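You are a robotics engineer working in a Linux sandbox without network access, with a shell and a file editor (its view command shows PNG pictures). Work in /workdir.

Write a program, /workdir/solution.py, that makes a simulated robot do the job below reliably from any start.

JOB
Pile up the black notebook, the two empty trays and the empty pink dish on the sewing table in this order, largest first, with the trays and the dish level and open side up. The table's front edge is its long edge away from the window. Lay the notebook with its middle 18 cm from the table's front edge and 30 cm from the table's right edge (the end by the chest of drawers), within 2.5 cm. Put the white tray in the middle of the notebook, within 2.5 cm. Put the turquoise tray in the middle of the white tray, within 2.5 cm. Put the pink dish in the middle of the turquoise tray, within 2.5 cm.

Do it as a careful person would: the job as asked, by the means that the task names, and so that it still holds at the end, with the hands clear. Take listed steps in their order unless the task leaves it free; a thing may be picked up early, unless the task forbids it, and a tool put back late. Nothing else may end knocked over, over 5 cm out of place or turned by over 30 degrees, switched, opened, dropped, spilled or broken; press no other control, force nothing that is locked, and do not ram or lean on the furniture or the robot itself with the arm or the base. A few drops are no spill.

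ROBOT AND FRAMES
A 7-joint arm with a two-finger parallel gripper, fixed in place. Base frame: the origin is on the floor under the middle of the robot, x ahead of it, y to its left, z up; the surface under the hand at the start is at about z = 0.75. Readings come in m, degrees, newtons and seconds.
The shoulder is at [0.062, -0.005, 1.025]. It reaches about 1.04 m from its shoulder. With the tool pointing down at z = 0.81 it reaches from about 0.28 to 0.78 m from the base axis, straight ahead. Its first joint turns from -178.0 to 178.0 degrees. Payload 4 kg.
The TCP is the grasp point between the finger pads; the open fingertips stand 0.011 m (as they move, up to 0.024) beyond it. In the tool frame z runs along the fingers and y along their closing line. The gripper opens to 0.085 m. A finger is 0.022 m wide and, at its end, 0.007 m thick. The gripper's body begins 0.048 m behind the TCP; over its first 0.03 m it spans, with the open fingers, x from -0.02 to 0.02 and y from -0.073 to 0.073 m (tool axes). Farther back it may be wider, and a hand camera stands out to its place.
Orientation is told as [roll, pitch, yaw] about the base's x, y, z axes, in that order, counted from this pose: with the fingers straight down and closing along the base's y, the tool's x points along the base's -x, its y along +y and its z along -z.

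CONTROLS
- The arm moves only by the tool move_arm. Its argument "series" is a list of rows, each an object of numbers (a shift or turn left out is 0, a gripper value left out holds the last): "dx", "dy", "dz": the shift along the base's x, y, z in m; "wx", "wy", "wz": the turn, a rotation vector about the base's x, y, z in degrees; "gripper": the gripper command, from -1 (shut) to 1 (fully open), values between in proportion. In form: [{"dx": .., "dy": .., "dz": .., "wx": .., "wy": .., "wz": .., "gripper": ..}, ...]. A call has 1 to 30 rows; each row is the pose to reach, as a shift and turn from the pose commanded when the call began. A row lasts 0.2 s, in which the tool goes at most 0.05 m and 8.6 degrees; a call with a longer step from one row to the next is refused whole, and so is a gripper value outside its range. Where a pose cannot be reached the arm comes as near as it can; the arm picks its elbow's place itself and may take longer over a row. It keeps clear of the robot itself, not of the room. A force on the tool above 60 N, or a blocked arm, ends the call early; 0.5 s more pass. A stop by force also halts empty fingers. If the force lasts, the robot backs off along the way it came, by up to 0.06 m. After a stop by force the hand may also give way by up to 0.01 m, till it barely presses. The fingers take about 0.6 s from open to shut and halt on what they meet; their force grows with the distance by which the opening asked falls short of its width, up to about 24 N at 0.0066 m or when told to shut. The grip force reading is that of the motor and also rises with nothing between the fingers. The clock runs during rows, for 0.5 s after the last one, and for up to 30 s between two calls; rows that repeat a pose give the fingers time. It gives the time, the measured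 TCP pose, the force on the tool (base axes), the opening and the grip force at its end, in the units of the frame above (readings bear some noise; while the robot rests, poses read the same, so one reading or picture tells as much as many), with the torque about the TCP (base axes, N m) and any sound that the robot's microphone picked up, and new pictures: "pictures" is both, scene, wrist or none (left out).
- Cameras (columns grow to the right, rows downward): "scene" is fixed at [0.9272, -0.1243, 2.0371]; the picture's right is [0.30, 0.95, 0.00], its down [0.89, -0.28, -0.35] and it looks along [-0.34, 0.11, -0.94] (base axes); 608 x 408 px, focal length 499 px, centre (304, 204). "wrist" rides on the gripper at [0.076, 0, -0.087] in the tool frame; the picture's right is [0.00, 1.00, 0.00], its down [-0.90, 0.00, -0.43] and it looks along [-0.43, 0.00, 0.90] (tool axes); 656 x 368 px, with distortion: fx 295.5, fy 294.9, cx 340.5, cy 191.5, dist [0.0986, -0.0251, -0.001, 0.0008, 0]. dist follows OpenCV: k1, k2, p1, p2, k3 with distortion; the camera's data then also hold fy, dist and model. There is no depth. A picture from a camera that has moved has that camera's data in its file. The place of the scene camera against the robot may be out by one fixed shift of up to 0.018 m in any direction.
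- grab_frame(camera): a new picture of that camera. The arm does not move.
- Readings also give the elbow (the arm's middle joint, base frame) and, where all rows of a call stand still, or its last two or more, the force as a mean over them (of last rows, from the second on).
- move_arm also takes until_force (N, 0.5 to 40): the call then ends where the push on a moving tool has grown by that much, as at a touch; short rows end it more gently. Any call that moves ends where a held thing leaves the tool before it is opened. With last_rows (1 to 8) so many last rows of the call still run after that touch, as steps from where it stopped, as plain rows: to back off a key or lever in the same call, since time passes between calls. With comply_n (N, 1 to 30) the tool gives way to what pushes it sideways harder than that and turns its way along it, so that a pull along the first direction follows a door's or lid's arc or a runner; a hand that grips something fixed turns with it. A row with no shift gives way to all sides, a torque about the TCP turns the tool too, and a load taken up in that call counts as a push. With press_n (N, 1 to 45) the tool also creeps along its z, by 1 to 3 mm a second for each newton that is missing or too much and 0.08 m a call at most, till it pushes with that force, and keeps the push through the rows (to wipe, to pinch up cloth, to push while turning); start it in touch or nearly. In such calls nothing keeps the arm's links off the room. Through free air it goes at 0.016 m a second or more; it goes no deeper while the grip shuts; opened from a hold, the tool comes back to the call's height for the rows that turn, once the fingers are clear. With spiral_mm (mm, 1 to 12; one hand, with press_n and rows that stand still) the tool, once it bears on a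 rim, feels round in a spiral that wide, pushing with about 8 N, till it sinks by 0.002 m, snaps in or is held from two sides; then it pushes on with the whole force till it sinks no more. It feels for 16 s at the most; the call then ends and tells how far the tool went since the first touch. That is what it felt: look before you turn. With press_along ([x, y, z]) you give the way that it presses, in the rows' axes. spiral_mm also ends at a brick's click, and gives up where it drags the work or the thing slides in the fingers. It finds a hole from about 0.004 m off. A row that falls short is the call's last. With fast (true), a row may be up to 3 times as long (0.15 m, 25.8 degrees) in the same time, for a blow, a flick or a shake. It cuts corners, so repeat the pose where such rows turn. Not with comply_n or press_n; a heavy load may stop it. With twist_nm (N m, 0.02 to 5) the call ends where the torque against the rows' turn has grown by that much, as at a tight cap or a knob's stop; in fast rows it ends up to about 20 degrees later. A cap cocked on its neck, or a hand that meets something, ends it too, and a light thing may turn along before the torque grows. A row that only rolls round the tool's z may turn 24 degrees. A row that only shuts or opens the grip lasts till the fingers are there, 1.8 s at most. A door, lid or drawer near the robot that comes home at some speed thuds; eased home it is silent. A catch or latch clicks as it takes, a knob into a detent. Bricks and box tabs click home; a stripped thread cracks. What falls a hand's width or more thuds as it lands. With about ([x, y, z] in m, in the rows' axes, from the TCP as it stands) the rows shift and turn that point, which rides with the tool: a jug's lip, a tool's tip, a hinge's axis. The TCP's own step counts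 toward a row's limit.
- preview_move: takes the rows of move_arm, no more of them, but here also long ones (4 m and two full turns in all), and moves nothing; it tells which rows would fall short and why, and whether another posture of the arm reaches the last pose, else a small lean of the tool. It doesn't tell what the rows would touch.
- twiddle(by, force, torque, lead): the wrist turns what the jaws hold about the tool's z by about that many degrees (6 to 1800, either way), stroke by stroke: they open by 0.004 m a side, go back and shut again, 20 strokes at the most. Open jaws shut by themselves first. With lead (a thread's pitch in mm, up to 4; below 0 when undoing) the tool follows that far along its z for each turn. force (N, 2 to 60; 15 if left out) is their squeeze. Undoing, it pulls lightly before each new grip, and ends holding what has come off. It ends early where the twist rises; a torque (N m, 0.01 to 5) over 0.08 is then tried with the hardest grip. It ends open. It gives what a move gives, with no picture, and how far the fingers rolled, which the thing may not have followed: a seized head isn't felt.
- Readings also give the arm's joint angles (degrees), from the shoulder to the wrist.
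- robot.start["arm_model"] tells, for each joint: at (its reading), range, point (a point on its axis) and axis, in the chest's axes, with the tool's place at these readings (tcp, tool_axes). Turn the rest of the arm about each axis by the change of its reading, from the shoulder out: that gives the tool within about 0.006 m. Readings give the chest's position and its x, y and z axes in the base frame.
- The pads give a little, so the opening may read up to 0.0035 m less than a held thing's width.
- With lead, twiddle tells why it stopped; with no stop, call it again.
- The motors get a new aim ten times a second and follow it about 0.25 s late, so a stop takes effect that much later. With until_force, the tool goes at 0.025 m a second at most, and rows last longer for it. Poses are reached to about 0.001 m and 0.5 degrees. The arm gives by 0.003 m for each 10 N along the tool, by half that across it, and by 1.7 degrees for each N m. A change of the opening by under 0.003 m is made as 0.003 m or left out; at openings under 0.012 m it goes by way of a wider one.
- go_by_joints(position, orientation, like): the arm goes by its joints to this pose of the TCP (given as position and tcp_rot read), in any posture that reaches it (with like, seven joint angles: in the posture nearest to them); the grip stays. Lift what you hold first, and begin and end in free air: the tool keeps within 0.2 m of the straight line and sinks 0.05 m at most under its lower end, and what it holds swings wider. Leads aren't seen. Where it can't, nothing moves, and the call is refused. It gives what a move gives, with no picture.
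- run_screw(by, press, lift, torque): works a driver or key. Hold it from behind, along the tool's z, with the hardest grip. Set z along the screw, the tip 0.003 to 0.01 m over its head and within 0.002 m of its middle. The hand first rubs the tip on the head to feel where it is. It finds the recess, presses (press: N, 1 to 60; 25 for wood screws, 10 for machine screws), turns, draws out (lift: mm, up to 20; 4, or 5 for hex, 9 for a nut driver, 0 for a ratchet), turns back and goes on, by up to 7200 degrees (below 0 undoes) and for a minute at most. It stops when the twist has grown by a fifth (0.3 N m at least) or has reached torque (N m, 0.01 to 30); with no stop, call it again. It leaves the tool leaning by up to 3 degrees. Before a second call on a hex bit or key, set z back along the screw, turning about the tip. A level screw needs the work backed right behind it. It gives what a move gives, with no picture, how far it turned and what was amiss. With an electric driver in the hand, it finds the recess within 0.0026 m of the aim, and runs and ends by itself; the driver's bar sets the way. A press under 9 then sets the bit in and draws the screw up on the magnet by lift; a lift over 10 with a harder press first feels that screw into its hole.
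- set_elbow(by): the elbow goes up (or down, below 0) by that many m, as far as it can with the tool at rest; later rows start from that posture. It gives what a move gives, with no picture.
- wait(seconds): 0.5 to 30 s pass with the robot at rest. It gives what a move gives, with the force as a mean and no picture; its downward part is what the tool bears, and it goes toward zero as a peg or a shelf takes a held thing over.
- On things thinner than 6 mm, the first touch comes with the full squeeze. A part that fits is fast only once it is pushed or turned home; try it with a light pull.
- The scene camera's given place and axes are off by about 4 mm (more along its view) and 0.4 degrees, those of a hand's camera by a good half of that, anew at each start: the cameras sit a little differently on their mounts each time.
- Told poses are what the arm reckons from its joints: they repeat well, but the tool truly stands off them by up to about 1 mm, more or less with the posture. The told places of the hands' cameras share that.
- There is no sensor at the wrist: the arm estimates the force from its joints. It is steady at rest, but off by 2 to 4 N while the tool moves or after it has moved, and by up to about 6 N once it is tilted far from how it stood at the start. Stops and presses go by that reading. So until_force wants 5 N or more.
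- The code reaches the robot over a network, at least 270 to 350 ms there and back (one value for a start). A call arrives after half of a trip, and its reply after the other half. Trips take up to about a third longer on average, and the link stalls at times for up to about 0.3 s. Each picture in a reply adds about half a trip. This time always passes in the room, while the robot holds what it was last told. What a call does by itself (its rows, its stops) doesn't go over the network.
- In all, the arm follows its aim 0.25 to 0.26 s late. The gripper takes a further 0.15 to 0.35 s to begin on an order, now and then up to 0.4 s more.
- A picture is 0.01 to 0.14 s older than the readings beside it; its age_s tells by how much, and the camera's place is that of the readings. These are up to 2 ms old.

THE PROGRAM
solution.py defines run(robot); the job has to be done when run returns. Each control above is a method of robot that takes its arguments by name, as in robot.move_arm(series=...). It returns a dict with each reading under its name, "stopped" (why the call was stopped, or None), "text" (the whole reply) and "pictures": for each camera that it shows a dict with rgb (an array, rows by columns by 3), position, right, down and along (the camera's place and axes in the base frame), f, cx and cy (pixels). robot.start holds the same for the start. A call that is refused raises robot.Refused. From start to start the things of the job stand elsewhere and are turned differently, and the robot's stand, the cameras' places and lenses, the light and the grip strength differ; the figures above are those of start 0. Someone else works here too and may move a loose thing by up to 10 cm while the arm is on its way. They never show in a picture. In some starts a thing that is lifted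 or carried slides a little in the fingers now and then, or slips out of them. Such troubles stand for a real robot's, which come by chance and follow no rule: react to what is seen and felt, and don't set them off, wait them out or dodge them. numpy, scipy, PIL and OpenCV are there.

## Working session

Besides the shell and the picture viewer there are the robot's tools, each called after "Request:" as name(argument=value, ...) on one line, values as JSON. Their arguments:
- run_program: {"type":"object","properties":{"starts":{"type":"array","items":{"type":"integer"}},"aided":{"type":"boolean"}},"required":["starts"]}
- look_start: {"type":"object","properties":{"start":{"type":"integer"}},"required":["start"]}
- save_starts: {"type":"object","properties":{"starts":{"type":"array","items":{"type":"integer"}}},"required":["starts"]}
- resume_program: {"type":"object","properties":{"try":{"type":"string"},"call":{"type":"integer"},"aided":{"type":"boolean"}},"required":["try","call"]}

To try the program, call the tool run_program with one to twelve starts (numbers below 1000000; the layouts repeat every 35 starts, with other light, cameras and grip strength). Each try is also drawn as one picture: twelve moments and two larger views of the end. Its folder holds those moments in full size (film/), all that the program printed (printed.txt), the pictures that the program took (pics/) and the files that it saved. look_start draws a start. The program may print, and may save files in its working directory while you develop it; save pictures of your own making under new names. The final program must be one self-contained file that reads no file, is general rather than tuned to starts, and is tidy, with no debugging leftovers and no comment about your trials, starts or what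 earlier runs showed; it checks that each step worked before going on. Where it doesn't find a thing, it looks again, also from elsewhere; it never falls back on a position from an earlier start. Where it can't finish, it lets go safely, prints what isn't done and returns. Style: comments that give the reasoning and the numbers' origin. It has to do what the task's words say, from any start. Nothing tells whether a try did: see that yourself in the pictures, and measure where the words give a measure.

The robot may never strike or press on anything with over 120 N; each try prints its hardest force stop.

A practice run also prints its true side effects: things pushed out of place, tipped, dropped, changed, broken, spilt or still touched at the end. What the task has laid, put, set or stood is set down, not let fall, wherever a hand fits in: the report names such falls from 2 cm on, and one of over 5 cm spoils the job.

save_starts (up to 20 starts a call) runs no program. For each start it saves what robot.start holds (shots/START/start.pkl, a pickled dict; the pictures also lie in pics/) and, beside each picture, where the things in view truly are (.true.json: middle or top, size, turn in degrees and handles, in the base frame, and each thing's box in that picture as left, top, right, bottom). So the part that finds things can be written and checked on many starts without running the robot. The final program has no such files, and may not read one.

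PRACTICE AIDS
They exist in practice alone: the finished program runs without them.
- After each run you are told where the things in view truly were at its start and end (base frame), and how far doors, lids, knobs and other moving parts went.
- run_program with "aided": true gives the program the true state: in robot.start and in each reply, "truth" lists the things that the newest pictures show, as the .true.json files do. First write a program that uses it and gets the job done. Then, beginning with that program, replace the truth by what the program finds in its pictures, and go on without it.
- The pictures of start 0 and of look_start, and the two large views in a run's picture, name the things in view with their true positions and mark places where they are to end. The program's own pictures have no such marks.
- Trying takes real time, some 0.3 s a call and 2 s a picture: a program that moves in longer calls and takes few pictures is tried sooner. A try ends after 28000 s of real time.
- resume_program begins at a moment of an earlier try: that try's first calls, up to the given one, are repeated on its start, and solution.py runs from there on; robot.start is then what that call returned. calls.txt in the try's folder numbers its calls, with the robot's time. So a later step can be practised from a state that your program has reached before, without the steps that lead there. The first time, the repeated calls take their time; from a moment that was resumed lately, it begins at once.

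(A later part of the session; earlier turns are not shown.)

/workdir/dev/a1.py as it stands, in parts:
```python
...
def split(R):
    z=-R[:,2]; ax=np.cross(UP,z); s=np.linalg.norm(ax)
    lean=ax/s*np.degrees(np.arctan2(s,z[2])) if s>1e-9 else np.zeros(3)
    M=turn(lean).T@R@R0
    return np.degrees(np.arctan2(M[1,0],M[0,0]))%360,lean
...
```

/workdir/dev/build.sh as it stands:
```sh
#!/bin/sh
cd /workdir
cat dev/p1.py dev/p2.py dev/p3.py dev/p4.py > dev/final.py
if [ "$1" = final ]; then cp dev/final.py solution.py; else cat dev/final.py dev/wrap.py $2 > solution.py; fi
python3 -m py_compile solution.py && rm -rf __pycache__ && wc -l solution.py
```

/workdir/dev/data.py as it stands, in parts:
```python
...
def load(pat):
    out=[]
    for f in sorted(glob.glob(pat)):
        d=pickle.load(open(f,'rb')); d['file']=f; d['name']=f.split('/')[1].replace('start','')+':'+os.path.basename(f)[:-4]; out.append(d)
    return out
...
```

Request:
run_program(starts=[2030,2031,2032,2033,2034,2035,2036,2037,2038,2039,2040,2041])

```text
start 2030: the program ran to its end; ended at 231 s after 147 calls; force stops 0; side effects: none; picture: runs/022_start2030/film.png
truly, at the start (base frame, m): notebook middle [0.406, 0.187, 0.756], turned -90.0 degrees; clip tray middle [0.806, -0.074, 0.759], turned -90.0 degrees; bobbin tray middle [0.561, -0.219, 0.758], turned -90.0 degrees; clip tray top [0.806, -0.074, 0.753], turned -90.0 degrees; button dish middle [0.427, -0.216, 0.762], turned -90.0 degrees; tailor's chalk middle [0.581, 0.13, 0.753], turned -90.0 degrees; handwheel middle [0.75, 0.207, 0.984], turned to 0.0 degrees (shut 0.0, open 360.0); stitch length dial middle [0.665, 0.289, 0.9], turned to 60.0 degrees (shut 0.0, open 120.0); power switch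 middle [0.7, 0.216, 0.796], turned to 24.0 degrees (shut 0.0, open 24.0); sewing machine middle [0.707, 0.437, 0.92], turned -90.0 degrees
truly, at the end (base frame, m): notebook middle [0.465, -0.011, 0.756], turned -90.0 degrees; clip tray middle [0.467, -0.005, 0.772], turned 0.0 degrees; bobbin tray middle [0.466, -0.012, 0.775], turned 0.0 degrees; clip tray top [0.467, -0.005, 0.766], turned 0.0 degrees; button dish middle [0.466, -0.011, 0.795], turned 180.0 degrees; tailor's chalk middle [0.581, 0.13, 0.753], turned -90.0 degrees; handwheel middle [0.75, 0.207, 0.984], turned to 0.0 degrees (shut 0.0, open 360.0); stitch length dial middle [0.665, 0.289, 0.9], turned to 60.0 degrees (shut 0.0, open 120.0); power switch middle [0.7, 0.216, 0.796], turned to 24.0 degrees (shut 0.0, open 24.0)
truly, parts that move: handwheel turns from 0 (shut) to 360 (open) degrees: 0 at the start, 0 to 0 on the way, 0 at the end; stitch length dial turns from 0 (shut) to 120 (open) degrees: 60 at the start, 60 to 60 on the way, 60 at the end; power switch turns from 0 (shut) to 24 (open) degrees: 24 at the start, 24 to 24 on the way, 24 at the end; stitch dial turns from 0 (shut) to 120 (open) degrees: 0 at the start, 0 to 0 on the way, 0 at the end
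The pink dish slipped out of the fingers.
The pile is done.

start 2031: the program ran to its end; ended at 146 s after 92 calls; force stops 0; side effects: none; picture: runs/022_start2031/film.png
truly, at the start (base frame, m): notebook middle [0.52, 0.313, 0.756], turned -90.0 degrees; front of the sewing table top [0.455, 0.55, 0.75], turned -90.0 degrees; clip tray middle [0.736, 0.068, 0.759], turned -90.0 degrees; bobbin tray middle [0.678, -0.176, 0.758], turned -90.0 degrees; clip tray top [0.736, 0.068, 0.753], turned -90.0 degrees; button dish middle [0.515, -0.199, 0.762], turned -90.0 degrees
truly, at the end (base frame, m): notebook middle [0.514, -0.011, 0.756], turned -90.0 degrees; front of the sewing table top [0.455, 0.55, 0.75], turned -90.0 degrees; clip tray middle [0.513, -0.014, 0.772], turned -7.0 degrees; bobbin tray middle [0.514, -0.008, 0.775], turned -7.0 degrees; clip tray top [0.513, -0.014, 0.766], turned -7.0 degrees; button dish middle [0.514, -0.007, 0.795], turned 172.0 degrees; tailor's chalk middle [0.631, 0.13, 0.753], turned -90.0 degrees; handwheel middle [0.8, 0.207, 0.984], turned to 0.0 degrees (shut 0.0, open 360.0); stitch length dial middle [0.715, 0.289, 0.9], turned to 60.0 degrees (shut 0.0, open 120.0); power switch middle [0.75, 0.216, 0.796], turned to 24.0 degrees (shut 0.0, open 24.0); stitch dial middle [0.733, 0.289, 0.984], turned to 0.0 degrees (shut 0.0, open 120.0); bobbin winder switch middle [0.781, 0.269, 1.047], slid to 0.0 (shut 0.0, open 0.007); bobbin winder spindle middle [0.792, 0.268, 1.05], turned to 0.0 degrees (shut 0.0, open 360.0)
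truly, parts that move: stitch dial turns from 0 (shut) to 120 (open) degrees: 0 at the start, 0 to 0 on the way, 0 at the end; bobbin winder switch slides from 0 (shut) to 7 (open) mm: 0 at the start, 0 to 0 on the way, 0 at the end; bobbin winder spindle turns from 0 (shut) to 360 (open) degrees: 0 at the start, 0 to 0 on the way, 0 at the end; stitch length dial turns from 0 (shut) to 120 (open) degrees: 60 at the start, 60 to 60 on the way, 60 at the end; handwheel turns from 0 (shut) to 360 (open) degrees: 0 at the start, 0 to 0 on the way, 0 at the end; power switch turns from 0 (shut) to 24 (open) degrees: 24 at the start, 24 to 24 on the way, 24 at the end; accessory drawer slides from 0 (shut) to 56 (open) mm: 0 at the start, 0 to 0 on the way, 0 at the end
The white tray slipped out of the fingers.
The pile is done.

start 2032: the program ran to its end; ended at 159 s after 100 calls; force stops 0; side effects: none; picture: runs/022_start2032/film.png
truly, at the start (base frame, m): notebook middle [0.435, 0.377, 0.756], turned -90.0 degrees; front of the sewing table top [0.355, 0.5, 0.75], turned -90.0 degrees; clip tray middle [0.615, -0.003, 0.759], turned -90.0 degrees; bobbin tray middle [0.513, -0.258, 0.758], turned -90.0 degrees; clip tray top [0.615, -0.003, 0.753], turned -90.0 degrees; button dish middle [0.364, -0.259, 0.762], turned -90.0 degrees; handwheel middle [0.7, 0.157, 0.984], turned to 0.0 degrees (shut 0.0, open 360.0); tailor's chalk middle [0.531, 0.08, 0.753], turned -90.0 degrees; stitch dial middle [0.633, 0.239, 0.984], turned to 0.0 degrees (shut 0.0, open 120.0); stitch length dial middle [0.615, 0.239, 0.9], turned to 60.0 degrees (shut 0.0, open 120.0); power switch middle [0.65, 0.166, 0.796], turned to 24.0 degrees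 (shut 0.0, open 24.0); sewing machine middle [0.657, 0.387, 0.92], turned -90.0 degrees
truly, at the end (base frame, m): notebook middle [0.413, -0.059, 0.756], turned -90.0 degrees; front of the sewing table top [0.355, 0.5, 0.75], turned -90.0 degrees; clip tray middle [0.413, -0.066, 0.772], turned 0.0 degrees; bobbin tray middle [0.414, -0.06, 0.775], turned 0.0 degrees; clip tray top [0.413, -0.066, 0.766], turned 0.0 degrees; button dish middle [0.413, -0.057, 0.795], turned 180.0 degrees; tailor's chalk middle [0.531, 0.08, 0.753], turned -90.0 degrees; handwheel middle [0.7, 0.157, 0.984], turned to 0.0 degrees (shut 0.0, open 360.0); stitch length dial middle [0.615, 0.239, 0.9], turned to 60.0 degrees (shut 0.0, open 120.0); power switch middle [0.65, 0.166, 0.796], turned to 24.0 degrees (shut 0.0, open 24.0); stitch dial middle [0.633, 0.239, 0.984], turned to 0.0 degrees (shut 0.0, open 120.0)
truly, parts that move: handwheel turns from 0 (shut) to 360 (open) degrees: 0 at the start, 0 to 0 on the way, 0 at the end; stitch dial turns from 0 (shut) to 120 (open) degrees: 0 at the start, 0 to 0 on the way, 0 at the end; stitch length dial turns from 0 (shut) to 120 (open) degrees: 60 at the start, 60 to 60 on the way, 60 at the end; power switch turns from 0 (shut) to 24 (open) degrees: 24 at the start, 24 to 24 on the way, 24 at the end; bobbin winder switch slides from 0 (shut) to 7 (open) mm: 0 at the start, 0 to 0 on the way, 0 at the end; accessory drawer slides from 0 (shut) to 56 (open) mm: 0 at the start, 0 to 0 on the way, 0 at the end; bobbin cover catch slides from 0 (shut) to 4 (open) mm: -0 at the start, -0 to -0 on the way, -0 at the end; bobbin cover turns from 0 (shut) to 150 (open) degrees: -0 at the start, -0 to -0 on the way, -0 at the end
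The pile is done.

start 2033: the program ran to its end; ended at 206 s after 128 calls; force stops 0; side effects: none; picture: runs/022_start2033/film.png
truly, at the start (base frame, m): notebook middle [0.485, 0.25, 0.756], turned -90.0 degrees; clip tray middle [0.854, 0.01, 0.759], turned -90.0 degrees; bobbin tray middle [0.681, -0.091, 0.758], turned -90.0 degrees; clip tray top [0.854, 0.01, 0.753], turned -90.0 degrees; button dish middle [0.391, -0.198, 0.762], turned -90.0 degrees; tailor's chalk middle [0.631, 0.18, 0.753], turned -90.0 degrees; stitch length dial middle [0.715, 0.339, 0.9], turned to 60.0 degrees (shut 0.0, open 120.0); handwheel middle [0.8, 0.257, 0.984], turned to 0.0 degrees (shut 0.0, open 360.0); power switch middle [0.75, 0.266, 0.796], turned to 24.0 degrees (shut 0.0, open 24.0)
truly, at the end (base frame, m): notebook middle [0.512, 0.04, 0.756], turned -89.0 degrees; clip tray middle [0.512, 0.037, 0.772], turned 1.0 degrees; bobbin tray middle [0.512, 0.042, 0.775], turned 1.0 degrees; clip tray top [0.512, 0.037, 0.766], turned 1.0 degrees; button dish middle [0.513, 0.044, 0.795], turned -180.0 degrees; tailor's chalk middle [0.631, 0.18, 0.753], turned -90.0 degrees; handwheel middle [0.8, 0.257, 0.984], turned to 0.0 degrees (shut 0.0, open 360.0); stitch length dial middle [0.715, 0.339, 0.9], turned to 60.0 degrees (shut 0.0, open 120.0); power switch middle [0.75, 0.266, 0.796], turned to 24.0 degrees (shut 0.0, open 24.0)
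truly, parts that move: stitch length dial turns from 0 (shut) to 120 (open) degrees: 60 at the start, 60 to 60 on the way, 60 at the end; handwheel turns from 0 (shut) to 360 (open) degrees: 0 at the start, 0 to 0 on the way, 0 at the end; power switch turns from 0 (shut) to 24 (open) degrees: 24 at the start, 24 to 24 on the way, 24 at the end; stitch dial turns from 0 (shut) to 120 (open) degrees: 0 at the start, 0 to 0 on the way, 0 at the end; accessory drawer slides from 0 (shut) to 56 (open) mm: 0 at the start, 0 to 0 on the way, 0 at the end
The white tray slipped out of the fingers.
The white tray slipped out of the fingers.
The pile is done.

start 2034: the program ran to its end; ended at 177 s after 108 calls; force stops 0; side effects: none; picture: runs/022_start2034/film.png
truly, at the start (base frame, m): notebook middle [0.481, 0.308, 0.756], turned -90.0 degrees; front of the sewing table top [0.405, 0.55, 0.75], turned -90.0 degrees; clip tray middle [0.69, -0.009, 0.759], turned -90.0 degrees; bobbin tray middle [0.587, -0.207, 0.758], turned -90.0 degrees; clip tray top [0.69, -0.009, 0.753], turned -90.0 degrees; button dish middle [0.344, -0.243, 0.762], turned -90.0 degrees; stitch dial middle [0.683, 0.289, 0.984], turned to 0.0 degrees (shut 0.0, open 120.0); stitch length dial middle [0.665, 0.289, 0.9], turned to 60.0 degrees (shut 0.0, open 120.0); bobbin winder switch middle [0.731, 0.269, 1.047], slid to 0.0 (shut 0.0, open 0.007); bobbin winder spindle middle [0.742, 0.268, 1.05], turned to 0.0 degrees (shut 0.0, open 360.0); handwheel middle [0.75, 0.207, 0.984], turned to 0.0 degrees (shut 0.0, open 360.0); tailor's chalk middle [0.581, 0.13, 0.753], turned -90.0 degrees; power switch middle [0.7, 0.216, 0.796], turned to 24.0 degrees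 (shut 0.0, open 24.0); sewing machine middle [0.707, 0.437, 0.92], turned -90.0 degrees; bobbin cover catch middle [0.722, 0.513, 0.833], slid to -0.0 (shut 0.0, open 0.004); accessory drawer middle [0.636, 0.533, 0.778], slid to 0.0 (shut 0.0, open 0.056)
truly, at the end (base frame, m): notebook middle [0.462, -0.008, 0.756], turned -90.0 degrees; front of the sewing table top [0.405, 0.55, 0.75], turned -90.0 degrees; clip tray middle [0.462, -0.015, 0.772], turned 0.0 degrees; bobbin tray middle [0.463, -0.01, 0.775], turned 1.0 degrees; clip tray top [0.462, -0.015, 0.766], turned 0.0 degrees; button dish middle [0.462, -0.009, 0.795], turned -179.0 degrees; tailor's chalk middle [0.581, 0.13, 0.753], turned -90.0 degrees; handwheel middle [0.75, 0.207, 0.984], turned to 0.0 degrees (shut 0.0, open 360.0); stitch length dial middle [0.665, 0.289, 0.9], turned to 60.0 degrees (shut 0.0, open 120.0); power switch middle [0.7, 0.216, 0.796], turned to 24.0 degrees (shut 0.0, open 24.0); stitch dial middle [0.683, 0.289, 0.984], turned to 0.0 degrees (shut 0.0, open 120.0); bobbin winder switch middle [0.731, 0.269, 1.047], slid to 0.0 (shut 0.0, open 0.007); bobbin winder spindle middle [0.742, 0.268, 1.05], turned to 0.0 degrees (shut 0.0, open 360.0)
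truly, parts that move: stitch dial turns from 0 (shut) to 120 (open) degrees: 0 at the start, 0 to 0 on the way, 0 at the end; stitch length dial turns from 0 (shut) to 120 (open) degrees: 60 at the start, 60 to 60 on the way, 60 at the end; bobbin winder switch slides from 0 (shut) to 7 (open) mm: 0 at the start, 0 to 0 on the way, 0 at the end; bobbin winder spindle turns from 0 (shut) to 360 (open) degrees: 0 at the start, 0 to 0 on the way, 0 at the end; handwheel turns from 0 (shut) to 360 (open) degrees: 0 at the start, 0 to 0 on the way, 0 at the end; power switch turns from 0 (shut) to 24 (open) degrees: 24 at the start, 24 to 24 on the way, 24 at the end; bobbin cover catch slides from 0 (shut) to 4 (open) mm: -0 at the start, -0 to -0 on the way, -0 at the end; accessory drawer slides from 0 (shut) to 56 (open) mm: 0 at the start, 0 to 0 on the way, 0 at the end
The pile is done.

start 2035: the program ran to its end; ended at 179 s after 114 calls; force stops 0; side effects: none; picture: runs/022_start2035/film.png
truly, at the start (base frame, m): notebook middle [0.405, 0.169, 0.756], turned -90.0 degrees; front of the sewing table top [0.405, 0.55, 0.75], turned -90.0 degrees; clip tray middle [0.684, 0.049, 0.759], turned -90.0 degrees; bobbin tray middle [0.711, -0.229, 0.758], turned -90.0 degrees; clip tray top [0.684, 0.049, 0.753], turned -90.0 degrees; button dish middle [0.509, -0.207, 0.762], turned -90.0 degrees; stitch length dial middle [0.665, 0.289, 0.9], turned to 60.0 degrees (shut 0.0, open 120.0); handwheel middle [0.75, 0.207, 0.984], turned to 0.0 degrees (shut 0.0, open 360.0); tailor's chalk middle [0.581, 0.13, 0.753], turned -90.0 degrees; power switch middle [0.7, 0.216, 0.796], turned to 24.0 degrees (shut 0.0, open 24.0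); sewing machine middle [0.707, 0.437, 0.92], turned -90.0 degrees
truly, at the end (base frame, m): notebook middle [0.466, -0.011, 0.756], turned -90.0 degrees; clip tray middle [0.466, -0.019, 0.772], turned 0.0 degrees; bobbin tray middle [0.467, -0.013, 0.775], turned 0.0 degrees; clip tray top [0.466, -0.019, 0.766], turned 0.0 degrees; button dish middle [0.468, -0.014, 0.795], turned 177.0 degrees; tailor's chalk middle [0.581, 0.13, 0.753], turned -90.0 degrees; handwheel middle [0.75, 0.207, 0.984], turned to 0.0 degrees (shut 0.0, open 360.0); power switch middle [0.7, 0.216, 0.796], turned to 24.0 degrees (shut 0.0, open 24.0); stitch length dial middle [0.665, 0.289, 0.9], turned to 60.0 degrees (shut 0.0, open 120.0)
truly, parts that move: stitch length dial turns from 0 (shut) to 120 (open) degrees: 60 at the start, 60 to 60 on the way, 60 at the end; handwheel turns from 0 (shut) to 360 (open) degrees: 0 at the start, 0 to 0 on the way, 0 at the end; power switch turns from 0 (shut) to 24 (open) degrees: 24 at the start, 24 to 24 on the way, 24 at the end; stitch dial turns from 0 (shut) to 120 (open) degrees: 0 at the start, 0 to 0 on the way, 0 at the end; accessory drawer slides from 0 (shut) to 56 (open) mm: 0 at the start, 0 to 0 on the way, 0 at the end
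The pile is done.

start 2036: the program ran to its end; ended at 159 s after 95 calls; force stops 0; side effects: none; picture: runs/022_start2036/film.png
truly, at the start (base frame, m): notebook middle [0.486, 0.34, 0.756], turned -90.0 degrees; front of the sewing table top [0.455, 0.5, 0.75], turned -90.0 degrees; clip tray middle [0.861, -0.172, 0.759], turned -90.0 degrees; bobbin tray middle [0.689, -0.08, 0.758], turned -90.0 degrees; clip tray top [0.861, -0.172, 0.753], turned -90.0 degrees; button dish middle [0.395, -0.272, 0.762], turned -90.0 degrees
truly, at the end (base frame, m): notebook middle [0.512, -0.061, 0.756], turned -90.0 degrees; front of the sewing table top [0.455, 0.5, 0.75], turned -90.0 degrees; clip tray middle [0.513, -0.068, 0.772], turned 0.0 degrees; bobbin tray middle [0.512, -0.062, 0.775], turned 1.0 degrees; clip tray top [0.513, -0.068, 0.766], turned 0.0 degrees; button dish middle [0.514, -0.061, 0.795], turned -180.0 degrees; tailor's chalk middle [0.631, 0.08, 0.753], turned -90.0 degrees; handwheel middle [0.8, 0.157, 0.984], turned to 0.0 degrees (shut 0.0, open 360.0); stitch length dial middle [0.715, 0.239, 0.9], turned to 60.0 degrees (shut 0.0, open 120.0); power switch middle [0.75, 0.166, 0.796], turned to 24.0 degrees (shut 0.0, open 24.0); stitch dial middle [0.733, 0.239, 0.984], turned to 0.0 degrees (shut 0.0, open 120.0); bobbin winder switch middle [0.781, 0.219, 1.047], slid to 0.0 (shut 0.0, open 0.007); bobbin winder spindle middle [0.792, 0.218, 1.05], turned to 0.0 degrees (shut 0.0, open 360.0)
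truly, parts that move: stitch dial turns from 0 (shut) to 120 (open) degrees: 0 at the start, 0 to 0 on the way, 0 at the end; bobbin winder switch slides from 0 (shut) to 7 (open) mm: 0 at the start, 0 to 0 on the way, 0 at the end; bobbin winder spindle turns from 0 (shut) to 360 (open) degrees: 0 at the start, 0 to 0 on the way, 0 at the end; stitch length dial turns from 0 (shut) to 120 (open) degrees: 60 at the start, 60 to 60 on the way, 60 at the end; speed slider slides from 0 (shut) to 42 (open) mm: 0 at the start, 0 to 0 on the way, 0 at the end; handwheel turns from 0 (shut) to 360 (open) degrees: 0 at the start, 0 to 0 on the way, 0 at the end; power switch turns from 0 (shut) to 24 (open) degrees: 24 at the start, 24 to 24 on the way, 24 at the end; accessory drawer slides from 0 (shut) to 56 (open) mm: 0 at the start, 0 to 0 on the way, 0 at the end
The pile is done.

start 2037: the program ran to its end; ended at 518 s after 301 calls; force stops 0; side effects: none; picture: runs/022_start2037/film.png
truly, at the start (base frame, m): notebook middle [0.475, 0.386, 0.756], turned -90.0 degrees; front of the sewing table top [0.405, 0.6, 0.75], turned -90.0 degrees; clip tray middle [0.669, 0.15, 0.759], turned -90.0 degrees; bobbin tray middle [0.656, -0.161, 0.758], turned -90.0 degrees; clip tray top [0.669, 0.15, 0.753], turned -90.0 degrees; button dish middle [0.452, -0.141, 0.762], turned -90.0 degrees; handwheel middle [0.75, 0.257, 0.984], turned to 0.0 degrees (shut 0.0, open 360.0); tailor's chalk middle [0.581, 0.18, 0.753], turned -90.0 degrees; stitch dial middle [0.683, 0.339, 0.984], turned to 0.0 degrees (shut 0.0, open 120.0); bobbin winder switch middle [0.731, 0.319, 1.047], slid to 0.0 (shut 0.0, open 0.007); stitch length dial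 middle [0.665, 0.339, 0.9], turned to 60.0 degrees (shut 0.0, open 120.0); bobbin winder spindle middle [0.742, 0.318, 1.05], turned to 0.0 degrees (shut 0.0, open 360.0); power switch middle [0.7, 0.266, 0.796], turned to 24.0 degrees (shut 0.0, open 24.0); spool of thread middle [0.768, 0.388, 1.066], turned -90.0 degrees; sewing machine middle [0.707, 0.487, 0.92], turned -90.0 degrees
truly, at the end (base frame, m): notebook middle [0.464, 0.039, 0.756], turned -90.0 degrees; front of the sewing table top [0.405, 0.6, 0.75], turned -90.0 degrees; clip tray middle [0.466, 0.032, 0.772], turned 0.0 degrees; bobbin tray middle [0.466, 0.038, 0.775], turned 0.0 degrees; clip tray top [0.466, 0.032, 0.766], turned 0.0 degrees; button dish middle [0.468, 0.036, 0.795], turned 180.0 degrees
truly, parts that move: handwheel turns from 0 (shut) to 360 (open) degrees: 0 at the start, 0 to 0 on the way, 0 at the end; stitch dial turns from 0 (shut) to 120 (open) degrees: 0 at the start, 0 to 0 on the way, 0 at the end; bobbin winder switch slides from 0 (shut) to 7 (open) mm: 0 at the start, 0 to 0 on the way, 0 at the end; stitch length dial turns from 0 (shut) to 120 (open) degrees: 60 at the start, 60 to 60 on the way, 60 at the end; bobbin winder spindle turns from 0 (shut) to 360 (open) degrees: 0 at the start, 0 to 0 on the way, 0 at the end; power switch turns from 0 (shut) to 24 (open) degrees: 24 at the start, 24 to 24 on the way, 24 at the end; speed slider slides from 0 (shut) to 42 (open) mm: 0 at the start, 0 to 0 on the way, 0 at the end; accessory drawer slides from 0 (shut) to 56 (open) mm: 0 at the start, 0 to 0 on the way, 0 at the end
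Stopped, because the white tray can't be found. Not done: white tray, turquoise tray, pink dish.

start 2038: the program ran to its end; ended at 186 s after 108 calls; force stops 0; side effects: none; picture: runs/022_start2038/film.png
truly, at the start (base frame, m): notebook middle [0.441, 0.483, 0.756], turned -90.0 degrees; front of the sewing table top [0.405, 0.55, 0.75], turned -90.0 degrees; clip tray middle [0.782, -0.187, 0.759], turned -90.0 degrees; bobbin tray middle [0.663, -0.248, 0.758], turned -90.0 degrees; clip tray top [0.782, -0.187, 0.753], turned -90.0 degrees; button dish middle [0.529, -0.246, 0.762], turned -90.0 degrees; tailor's chalk middle [0.581, 0.13, 0.753], turned -90.0 degrees; handwheel middle [0.75, 0.207, 0.984], turned to 0.0 degrees (shut 0.0, open 360.0); stitch dial middle [0.683, 0.289, 0.984], turned to 0.0 degrees (shut 0.0, open 120.0); bobbin winder switch middle [0.731, 0.269, 1.047], slid to 0.0 (shut 0.0, open 0.007); stitch length dial middle [0.665, 0.289, 0.9], turned to 60.0 degrees (shut 0.0, open 120.0); bobbin winder spindle middle [0.742, 0.268, 1.05], turned to 0.0 degrees (shut 0.0, open 360.0); power switch middle [0.7, 0.216, 0.796], turned to 24.0 degrees (shut 0.0, open 24.0)
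truly, at the end (base frame, m): notebook middle [0.464, -0.01, 0.756], turned -90.0 degrees; front of the sewing table top [0.405, 0.55, 0.75], turned -90.0 degrees; clip tray middle [0.464, -0.008, 0.772], turned 180.0 degrees; bobbin tray middle [0.465, -0.012, 0.775], turned -1.0 degrees; clip tray top [0.464, -0.008, 0.766], turned 180.0 degrees; button dish middle [0.466, -0.012, 0.795], turned 179.0 degrees; tailor's chalk middle [0.581, 0.13, 0.753], turned -90.0 degrees; handwheel middle [0.75, 0.207, 0.984], turned to 0.0 degrees (shut 0.0, open 360.0); stitch length dial middle [0.665, 0.289, 0.9], turned to 60.0 degrees (shut 0.0, open 120.0); stitch dial middle [0.683, 0.289, 0.984], turned to 0.0 degrees (shut 0.0, open 120.0); bobbin winder switch middle [0.731, 0.269, 1.047], slid to 0.0 (shut 0.0, open 0.007); bobbin winder spindle middle [0.742, 0.268, 1.05], turned to 0.0 degrees (shut 0.0, open 360.0)
truly, parts that move: handwheel turns from 0 (shut) to 360 (open) degrees: 0 at the start, 0 to 0 on the way, 0 at the end; stitch dial turns from 0 (shut) to 120 (open) degrees: 0 at the start, 0 to 0 on the way, 0 at the end; bobbin winder switch slides from 0 (shut) to 7 (open) mm: 0 at the start, 0 to 0 on the way, 0 at the end; stitch length dial turns from 0 (shut) to 120 (open) degrees: 60 at the start, 60 to 60 on the way, 60 at the end; bobbin winder spindle turns from 0 (shut) to 360 (open) degrees: 0 at the start, 0 to 0 on the way, 0 at the end; power switch turns from 0 (shut) to 24 (open) degrees: 24 at the start, 24 to 24 on the way, 24 at the end; accessory drawer slides from 0 (shut) to 56 (open) mm: 0 at the start, 0 to 0 on the way, 0 at the end
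The white tray slipped out of the fingers.
The pile is done.

start 2039: the program ran to its end; ended at 157 s after 101 calls; force stops 0; side effects: none; picture: runs/022_start2039/film.png
truly, at the start (base frame, m): notebook middle [0.365, 0.154, 0.756], turned -90.0 degrees; clip tray middle [0.782, -0.168, 0.759], turned -90.0 degrees; bobbin tray middle [0.582, -0.198, 0.758], turned -90.0 degrees; clip tray top [0.782, -0.168, 0.753], turned -90.0 degrees; button dish middle [0.429, -0.239, 0.762], turned -90.0 degrees
truly, at the end (base frame, m): notebook middle [0.415, -0.06, 0.756], turned -90.0 degrees; clip tray middle [0.415, -0.069, 0.772], turned 0.0 degrees; bobbin tray middle [0.415, -0.062, 0.775], turned 1.0 degrees; clip tray top [0.415, -0.069, 0.766], turned 0.0 degrees; button dish middle [0.414, -0.061, 0.795], turned -180.0 degrees; tailor's chalk middle [0.531, 0.08, 0.753], turned -90.0 degrees; handwheel middle [0.7, 0.157, 0.984], turned to 0.0 degrees (shut 0.0, open 360.0); stitch length dial middle [0.615, 0.239, 0.9], turned to 60.0 degrees (shut 0.0, open 120.0); power switch middle [0.65, 0.166, 0.796], turned to 24.0 degrees (shut 0.0, open 24.0); stitch dial middle [0.633, 0.239, 0.984], turned to 0.0 degrees (shut 0.0, open 120.0); bobbin winder switch middle [0.681, 0.219, 1.047], slid to 0.0 (shut 0.0, open 0.007); bobbin winder spindle middle [0.692, 0.218, 1.05], turned to 0.0 degrees (shut 0.0, open 360.0)
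truly, parts that move: handwheel turns from 0 (shut) to 360 (open) degrees: 0 at the start, 0 to 0 on the way, 0 at the end; bobbin winder switch slides from 0 (shut) to 7 (open) mm: 0 at the start, 0 to 0 on the way, 0 at the end; bobbin winder spindle turns from 0 (shut) to 360 (open) degrees: 0 at the start, 0 to 0 on the way, 0 at the end; stitch dial turns from 0 (shut) to 120 (open) degrees: 0 at the start, 0 to 0 on the way, 0 at the end; stitch length dial turns from 0 (shut) to 120 (open) degrees: 60 at the start, 60 to 60 on the way, 60 at the end; power switch turns from 0 (shut) to 24 (open) degrees: 24 at the start, 24 to 24 on the way, 24 at the end; speed slider slides from 0 (shut) to 42 (open) mm: 0 at the start, 0 to 0 on the way, 0 at the end
The pile is done.

start 2040: the program ran to its end; ended at 200 s after 130 calls; force stops 0; side effects: none; picture: runs/022_start2040/film.png
truly, at the start (base frame, m): notebook middle [0.492, 0.335, 0.756], turned -90.0 degrees; front of the sewing table top [0.405, 0.55, 0.75], turned -90.0 degrees; clip tray middle [0.796, -0.044, 0.759], turned -90.0 degrees; bobbin tray middle [0.665, -0.198, 0.758], turned -90.0 degrees; clip tray top [0.796, -0.044, 0.753], turned -90.0 degrees; button dish middle [0.486, -0.259, 0.762], turned -90.0 degrees; stitch dial middle [0.683, 0.289, 0.984], turned to 0.0 degrees (shut 0.0, open 120.0); stitch length dial middle [0.665, 0.289, 0.9], turned to 60.0 degrees (shut 0.0, open 120.0); bobbin winder switch middle [0.731, 0.269, 1.047], slid to 0.0 (shut 0.0, open 0.007); tailor's chalk middle [0.581, 0.13, 0.753], turned -90.0 degrees; bobbin winder spindle middle [0.742, 0.268, 1.05], turned to 0.0 degrees (shut 0.0, open 360.0); handwheel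 middle [0.75, 0.207, 0.984], turned to 0.0 degrees (shut 0.0, open 360.0); speed slider middle [0.703, 0.456, 1.004], slid to 0.0 (shut 0.0, open 0.042); power switch middle [0.7, 0.216, 0.796], turned to 24.0 degrees (shut 0.0, open 24.0); spool of thread middle [0.768, 0.338, 1.066], turned -90.0 degrees; sewing machine middle [0.707, 0.437, 0.92], turned -90.0 degrees
truly, at the end (base frame, m): notebook middle [0.465, -0.009, 0.756], turned -90.0 degrees; front of the sewing table top [0.405, 0.55, 0.75], turned -90.0 degrees; clip tray middle [0.465, -0.018, 0.772], turned 0.0 degrees; bobbin tray middle [0.466, -0.011, 0.775], turned 0.0 degrees; clip tray top [0.465, -0.018, 0.766], turned 0.0 degrees; button dish middle [0.466, -0.009, 0.795], turned 180.0 degrees; tailor's chalk middle [0.581, 0.13, 0.753], turned -90.0 degrees; handwheel middle [0.75, 0.207, 0.984], turned to 0.0 degrees (shut 0.0, open 360.0); stitch length dial middle [0.665, 0.289, 0.9], turned to 60.0 degrees (shut 0.0, open 120.0); power switch middle [0.7, 0.216, 0.796], turned to 24.0 degrees (shut 0.0, open 24.0); stitch dial middle [0.683, 0.289, 0.984], turned to 0.0 degrees (shut 0.0, open 120.0); bobbin winder switch middle [0.731, 0.269, 1.047], slid to 0.0 (shut 0.0, open 0.007); bobbin winder spindle middle [0.742, 0.268, 1.05], turned to 0.0 degrees (shut 0.0, open 360.0)
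truly, parts that move: stitch dial turns from 0 (shut) to 120 (open) degrees: 0 at the start, 0 to 0 on the way, 0 at the end; stitch length dial turns from 0 (shut) to 120 (open) degrees: 60 at the start, 60 to 60 on the way, 60 at the end; bobbin winder switch slides from 0 (shut) to 7 (open) mm: 0 at the start, 0 to 0 on the way, 0 at the end; bobbin winder spindle turns from 0 (shut) to 360 (open) degrees: 0 at the start, 0 to 0 on the way, 0 at the end; handwheel turns from 0 (shut) to 360 (open) degrees: 0 at the start, 0 to 0 on the way, 0 at the end; speed slider slides from 0 (shut) to 42 (open) mm: 0 at the start, 0 to 0 on the way, 0 at the end; power switch turns from 0 (shut) to 24 (open) degrees: 24 at the start, 24 to 24 on the way, 24 at the end; accessory drawer slides from 0 (shut) to 56 (open) mm: 0 at the start, 0 to 0 on the way, 0 at the end
The turquoise tray slipped out of the fingers.
The turquoise tray slipped out of the fingers.
The pile is done.

start 2041: the program ran to its end; ended at 166 s after 99 calls; force stops 0; side effects: none; picture: runs/022_start2041/film.png
truly, at the start (base frame, m): notebook middle [0.447, 0.294, 0.756], turned -90.0 degrees; front of the sewing table top [0.405, 0.55, 0.75], turned -90.0 degrees; clip tray middle [0.67, 0.022, 0.759], turned -90.0 degrees; bobbin tray middle [0.657, -0.214, 0.758], turned -90.0 degrees; clip tray top [0.67, 0.022, 0.753], turned -90.0 degrees; button dish middle [0.484, -0.229, 0.762], turned -90.0 degrees; stitch length dial middle [0.665, 0.289, 0.9], turned to 60.0 degrees (shut 0.0, open 120.0); stitch dial middle [0.683, 0.289, 0.984], turned to 0.0 degrees (shut 0.0, open 120.0); tailor's chalk middle [0.581, 0.13, 0.753], turned -90.0 degrees;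 bobbin winder switch middle [0.731, 0.269, 1.047], slid to 0.0 (shut 0.0, open 0.007); handwheel middle [0.75, 0.207, 0.984], turned to 0.0 degrees (shut 0.0, open 360.0); bobbin winder spindle middle [0.742, 0.268, 1.05], turned to 0.0 degrees (shut 0.0, open 360.0); power switch middle [0.7, 0.216, 0.796], turned to 24.0 degrees (shut 0.0, open 24.0); sewing machine middle [0.707, 0.437, 0.92], turned -90.0 degrees; spool of thread middle [0.768, 0.338, 1.066], turned -90.0 degrees; speed slider middle [0.703, 0.456, 1.004], slid to 0.0 (shut 0.0, open 0.042)
truly, at the end (base frame, m): notebook middle [0.463, -0.009, 0.756], turned -90.0 degrees; front of the sewing table top [0.405, 0.55, 0.75], turned -90.0 degrees; clip tray middle [0.464, -0.017, 0.772], turned 0.0 degrees; bobbin tray middle [0.464, -0.011, 0.775], turned 1.0 degrees; clip tray top [0.464, -0.017, 0.766], turned 0.0 degrees; button dish middle [0.464, -0.01, 0.795], turned -180.0 degrees; tailor's chalk middle [0.581, 0.13, 0.753], turned -90.0 degrees; handwheel middle [0.75, 0.207, 0.984], turned to 0.0 degrees (shut 0.0, open 360.0); stitch length dial middle [0.665, 0.289, 0.9], turned to 60.0 degrees (shut 0.0, open 120.0); power switch middle [0.7, 0.216, 0.796], turned to 24.0 degrees (shut 0.0, open 24.0); stitch dial middle [0.683, 0.289, 0.984], turned to 0.0 degrees (shut 0.0, open 120.0); bobbin winder switch middle [0.731, 0.269, 1.047], slid to 0.0 (shut 0.0, open 0.007); bobbin winder spindle middle [0.742, 0.268, 1.05], turned to 0.0 degrees (shut 0.0, open 360.0)
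truly, parts that move: stitch length dial turns from 0 (shut) to 120 (open) degrees: 60 at the start, 60 to 60 on the way, 60 at the end; stitch dial turns from 0 (shut) to 120 (open) degrees: 0 at the start, 0 to 0 on the way, 0 at the end; bobbin winder switch slides from 0 (shut) to 7 (open) mm: 0 at the start, 0 to 0 on the way, 0 at the end; handwheel turns from 0 (shut) to 360 (open) degrees: 0 at the start, 0 to 0 on the way, 0 at the end; bobbin winder spindle turns from 0 (shut) to 360 (open) degrees: 0 at the start, 0 to 0 on the way, 0 at the end; power switch turns from 0 (shut) to 24 (open) degrees: 24 at the start, 24 to 24 on the way, 24 at the end; speed slider slides from 0 (shut) to 42 (open) mm: 0 at the start, 0 to 0 on the way, 0 at the end; accessory drawer slides from 0 (shut) to 56 (open) mm: 0 at the start, 0 to 0 on the way, 0 at the end
The pile is done.
```

View /workdir/runs/022_start2037/film.png

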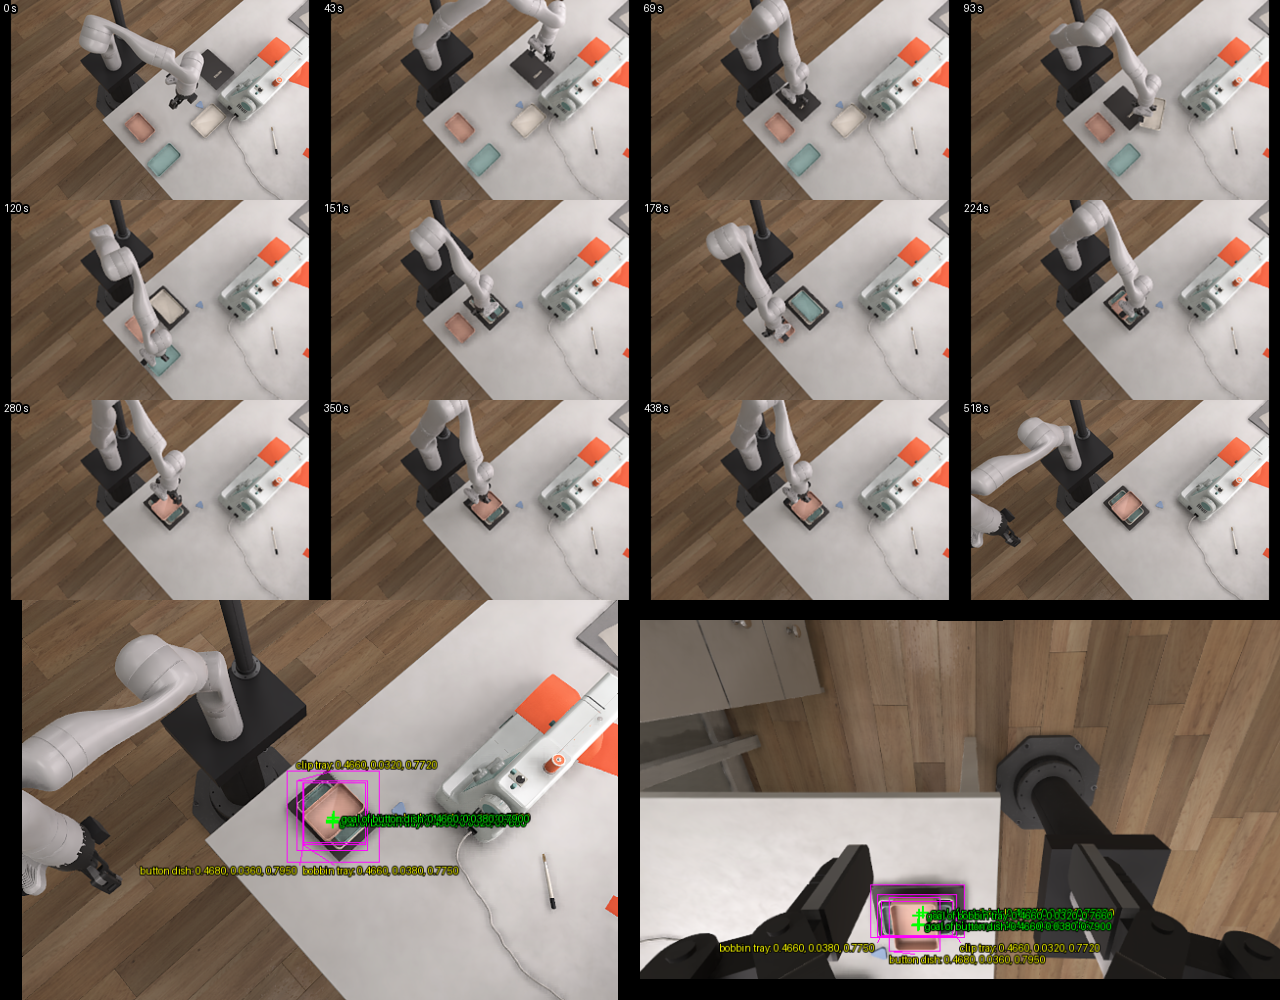

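```bash
cd /workdir && python3 - <<'EOF'
import json, glob
fs = sorted(glob.glob('/workdir/runs/022_start2037/pics/*wrist.json'))
calls=[l.split() for l in open('runs/022_start2037/calls.txt')]
g=[c for c in calls if c[-1]=='grab_frame']
out=[]
for f,c in zip(fs[1:],g):
    d = json.load(open(f)); out.append('%s/#%s/%.0fs:(%.2f %.2f %.2f)'%(f[-14:-11],c[0],float(c[1]),*d['position']))
print(' '.join(out))
EOF
cat dev/mont.py
```

```text
005/#4/18s:(0.42 0.12 1.26) 008/#6/21s:(0.42 -0.16 1.26) 010/#8/24s:(0.42 -0.44 1.26) 013/#10/33s:(0.74 -0.16 1.02) 015/#12/38s:(0.66 -0.24 1.02) 018/#14/43s:(0.48 0.30 1.02) 022/#17/48s:(0.48 0.31 0.86) 025/#20/53s:(0.47 0.31 1.02) 028/#22/56s:(0.47 0.36 1.02) 032/#25/61s:(0.47 0.36 0.86) 035/#28/64s:(0.41 0.37 0.86) 038/#30/69s:(0.40 -0.04 0.86) 040/#32/72s:(0.46 -0.04 0.86) 042/#34/74s:(0.47 -0.04 0.86) 046/#37/79s:(0.47 -0.04 1.02) 048/#39/82s:(0.67 0.07 1.02) 051/#41/84s:(0.62 0.07 0.90) 056/#45/91s:(0.62 0.07 0.90) 059/#47/94s:(0.58 0.02 0.90) 061/#49/97s:(0.56 -0.01 0.90) 064/#51/100s:(0.52 -0.02 0.90) 066/#53/102s:(0.54 -0.02 0.89) 068/#55/105s:(0.54 -0.02 0.88) 074/#59/114s:(0.46 -0.04 1.03) 076/#61/118s:(0.66 -0.24 1.02) 078/#63/120s:(0.61 -0.24 0.90) 084/#67/127s:(0.61 -0.24 0.91) 086/#69/130s:(0.58 -0.18 0.91) 089/#71/135s:(0.55 -0.09 0.91) 091/#73/139s:(0.52 -0.00 0.91) 093/#75/141s:(0.54 0.00 0.90) 096/#77/144s:(0.54 -0.00 0.90) 098/#79/145s:(0.54 0.00 0.90) 100/#81/148s:(0.54 -0.00 0.90) 103/#83/151s:(0.54 -0.00 0.89) 107/#87/159s:(0.47 -0.04 1.04) 110/#89/163s:(0.45 -0.22 1.02) 113/#91/168s:(0.53 -0.17 0.89) 116/#94/174s:(0.45 -0.22 1.02) 119/#96/179s:(0.53 -0.17 0.90) 122/#99/185s:(0.45 -0.22 1.02) 125/#101/190s:(0.53 -0.17 0.90) 128/#104/196s:(0.45 -0.22 1.02) 131/#106/200s:(0.53 -0.09 0.90) 135/#110/207s:(0.53 -0.09 0.91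) 137/#112/210s:(0.55 -0.07 0.91) 140/#114/213s:(0.54 -0.04 0.91) 142/#116/216s:(0.52 -0.02 0.91) 144/#118/218s:(0.52 -0.04 0.90) 146/#120/220s:(0.52 -0.04 0.90) 151/#124/226s:(0.47 -0.03 1.05) 153/#126/229s:(0.47 -0.03 1.04) 155/#128/232s:(0.42 -0.04 0.92) 160/#132/240s:(0.42 -0.03 0.91) 162/#134/242s:(0.42 -0.02 0.91) 164/#136/244s:(0.42 -0.04 0.91) 166/#138/246s:(0.42 -0.04 0.90) 171/#142/252s:(0.47 -0.04 1.05) 173/#144/254s:(0.47 -0.04 1.04) 175/#146/258s:(0.42 -0.04 0.92) 180/#150/266s:(0.42 -0.04 0.91) 182/#152/268s:(0.42 -0.02 0.91) 184/#154/269s:(0.42 -0.04 0.91) 186/#156/272s:(0.42 -0.04 0.90) 190/#160/278s:(0.47 -0.04 1.05) 193/#162/280s:(0.47 -0.04 1.04) 195/#164/284s:(0.42 -0.04 0.92) 199/#168/291s:(0.42 -0.04 0.91) 201/#170/293s:(0.42 -0.02 0.91) 203/#172/294s:(0.42 -0.04 0.91) 206/#174/297s:(0.42 -0.04 0.90) 210/#178/302s:(0.47 -0.04 1.05) 212/#180/305s:(0.47 -0.04 1.04) 214/#182/308s:(0.42 -0.04 0.92) 219/#186/316s:(0.42 -0.04 0.91) 221/#188/318s:(0.42 -0.02 0.91) 223/#190/319s:(0.42 -0.04 0.91) 225/#192/322s:(0.42 -0.04 0.90) 229/#196/328s:(0.47 -0.04 1.05) 232/#198/331s:(0.47 -0.04 1.04) 234/#200/335s:(0.42 -0.04 0.92) 238/#204/341s:(0.42 -0.04 0.91) 240/#206/343s:(0.42 -0.02 0.91) 242/#208/345s:(0.42 -0.04 0.91) 244/#210/347s:(0.42 -0.04 0.90) 249/#214/354s:(0.47 -0.04 1.05) 251/#216/356s:(0.47 -0.04 1.04) 253/#218/360s:(0.42 -0.05 0.92) 257/#222/367s:(0.42 -0.04 0.91) 259/#224/368s:(0.42 -0.02 0.91) 262/#226/370s:(0.42 -0.04 0.91) 264/#228/373s:(0.42 -0.04 0.90) 268/#232/378s:(0.47 -0.04 1.05) 270/#234/381s:(0.47 -0.04 1.04) 272/#236/385s:(0.42 -0.05 0.92) 277/#240/393s:(0.42 -0.04 0.91) 279/#242/394s:(0.42 -0.02 0.91) 281/#244/396s:(0.42 -0.04 0.91) 283/#246/399s:(0.42 -0.04 0.90) 287/#250/405s:(0.47 -0.04 1.05) 289/#252/408s:(0.47 -0.04 1.04) 292/#254/412s:(0.42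 -0.04 0.92) 295/#257/420s:(0.47 -0.04 1.04) 297/#259/423s:(0.52 -0.05 0.92) 300/#262/430s:(0.47 -0.04 1.04) 302/#264/433s:(0.42 -0.04 0.92) 306/#267/440s:(0.47 -0.04 1.04) 308/#269/444s:(0.52 -0.04 0.92) 312/#273/452s:(0.47 -0.04 1.04) 314/#275/457s:(0.55 0.10 0.93) 318/#278/466s:(0.47 -0.04 1.04) 320/#280/469s:(0.42 -0.04 0.92) 323/#283/475s:(0.47 -0.05 1.03) 325/#285/480s:(0.42 0.12 1.26) 327/#287/484s:(0.42 -0.16 1.26) 330/#289/487s:(0.42 -0.44 1.26) 332/#291/497s:(0.48 0.22 1.22) 334/#293/500s:(0.48 -0.06 1.22) 336/#295/503s:(0.48 -0.34 1.22) 338/#297/511s:(0.34 0.06 1.28) 341/#299/514s:(0.34 -0.22 1.28) 343/#301/518s:(0.34 -0.50 1.28)
import sys,cv2,numpy as np
def montage(files,out,cols=3,scale=1.0,labels=None):
    ims=[]
    for i,f in enumerate(files):
        im=cv2.imread(f) if isinstance(f,str) else f.copy()
        if scale!=1: im=cv2.resize(im,None,fx=scale,fy=scale,interpolation=cv2.INTER_AREA if scale<1 else cv2.INTER_CUBIC)
        cv2.putText(im,str(labels[i]) if labels is not None else (f[-34:] if isinstance(f,str) else str(i)),(4,16),0,0.5,(0,255,0),1)
        ims.append(im)
    h=max(i.shape[0] for i in ims);w=max(i.shape[1] for i in ims)
    rows=(len(ims)+cols-1)//cols
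    M=np.zeros((rows*h,cols*w,3),np.uint8)
    for i,im in enumerate(ims):
        M[i//cols*h:i//cols*h+im.shape[0],i%cols*w:i%cols*w+im.shape[1]]=im
    cv2.imwrite(out,M)
if __name__=='__main__':
    montage(sys.argv[4:],sys.argv[1],int(sys.argv[2]),float(sys.argv[3]))
```

```bash
cd /workdir && dev/build.sh dev
```

```text
1261 solution.py
```

Request:
run_program(starts=[2037], aided=true)

```text
start 2037: the program ran to its end; ended at 235 s after 138 calls; force stops 0; side effects: none; picture: runs/023_start2037/film.png
truly, at the start (base frame, m): notebook middle [0.475, 0.386, 0.756], turned -90.0 degrees; front of the sewing table top [0.405, 0.6, 0.75], turned -90.0 degrees; clip tray middle [0.669, 0.15, 0.759], turned -90.0 degrees; bobbin tray middle [0.656, -0.161, 0.758], turned -90.0 degrees; clip tray top [0.669, 0.15, 0.753], turned -90.0 degrees; button dish middle [0.452, -0.141, 0.762], turned -90.0 degrees; handwheel middle [0.75, 0.257, 0.984], turned to 0.0 degrees (shut 0.0, open 360.0); tailor's chalk middle [0.581, 0.18, 0.753], turned -90.0 degrees; stitch dial middle [0.683, 0.339, 0.984], turned to 0.0 degrees (shut 0.0, open 120.0); bobbin winder switch middle [0.731, 0.319, 1.047], slid to 0.0 (shut 0.0, open 0.007); stitch length dial middle [0.665, 0.339, 0.9], turned to 60.0 degrees (shut 0.0, open 120.0); bobbin winder spindle middle [0.742, 0.318, 1.05], turned to 0.0 degrees (shut 0.0, open 360.0); power switch middle [0.7, 0.266, 0.796], turned to 24.0 degrees (shut 0.0, open 24.0); spool of thread middle [0.768, 0.388, 1.066], turned -90.0 degrees; sewing machine middle [0.707, 0.487, 0.92], turned -90.0 degrees
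truly, at the end (base frame, m): notebook middle [0.455, 0.039, 0.756], turned -90.0 degrees; front of the sewing table top [0.405, 0.6, 0.75], turned -90.0 degrees; clip tray middle [0.457, 0.03, 0.772], turned 1.0 degrees; bobbin tray middle [0.458, 0.037, 0.775], turned 1.0 degrees; clip tray top [0.457, 0.03, 0.766], turned 1.0 degrees; button dish middle [0.459, 0.034, 0.795], turned -180.0 degrees; tailor's chalk middle [0.581, 0.18, 0.753], turned -90.0 degrees; power switch middle [0.7, 0.266, 0.796], turned to 24.0 degrees (shut 0.0, open 24.0); stitch length dial middle [0.665, 0.339, 0.9], turned to 60.0 degrees (shut 0.0, open 120.0); handwheel middle [0.75, 0.257, 0.984], turned to 0.0 degrees (shut 0.0, open 360.0); stitch dial middle [0.683, 0.339, 0.984], turned to 0.0 degrees (shut 0.0, open 120.0)
truly, parts that move: handwheel turns from 0 (shut) to 360 (open) degrees: 0 at the start, 0 to 0 on the way, 0 at the end; stitch dial turns from 0 (shut) to 120 (open) degrees: 0 at the start, 0 to 0 on the way, 0 at the end; bobbin winder switch slides from 0 (shut) to 7 (open) mm: 0 at the start, 0 to 0 on the way, 0 at the end; stitch length dial turns from 0 (shut) to 120 (open) degrees: 60 at the start, 60 to 60 on the way, 60 at the end; bobbin winder spindle turns from 0 (shut) to 360 (open) degrees: 0 at the start, 0 to 0 on the way, 0 at the end; power switch turns from 0 (shut) to 24 (open) degrees: 24 at the start, 24 to 24 on the way, 24 at the end; speed slider slides from 0 (shut) to 42 (open) mm: 0 at the start, 0 to 0 on the way, 0 at the end; accessory drawer slides from 0 (shut) to 56 (open) mm: 0 at the start, 0 to 0 on the way, 0 at the end
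The pile is done.
```

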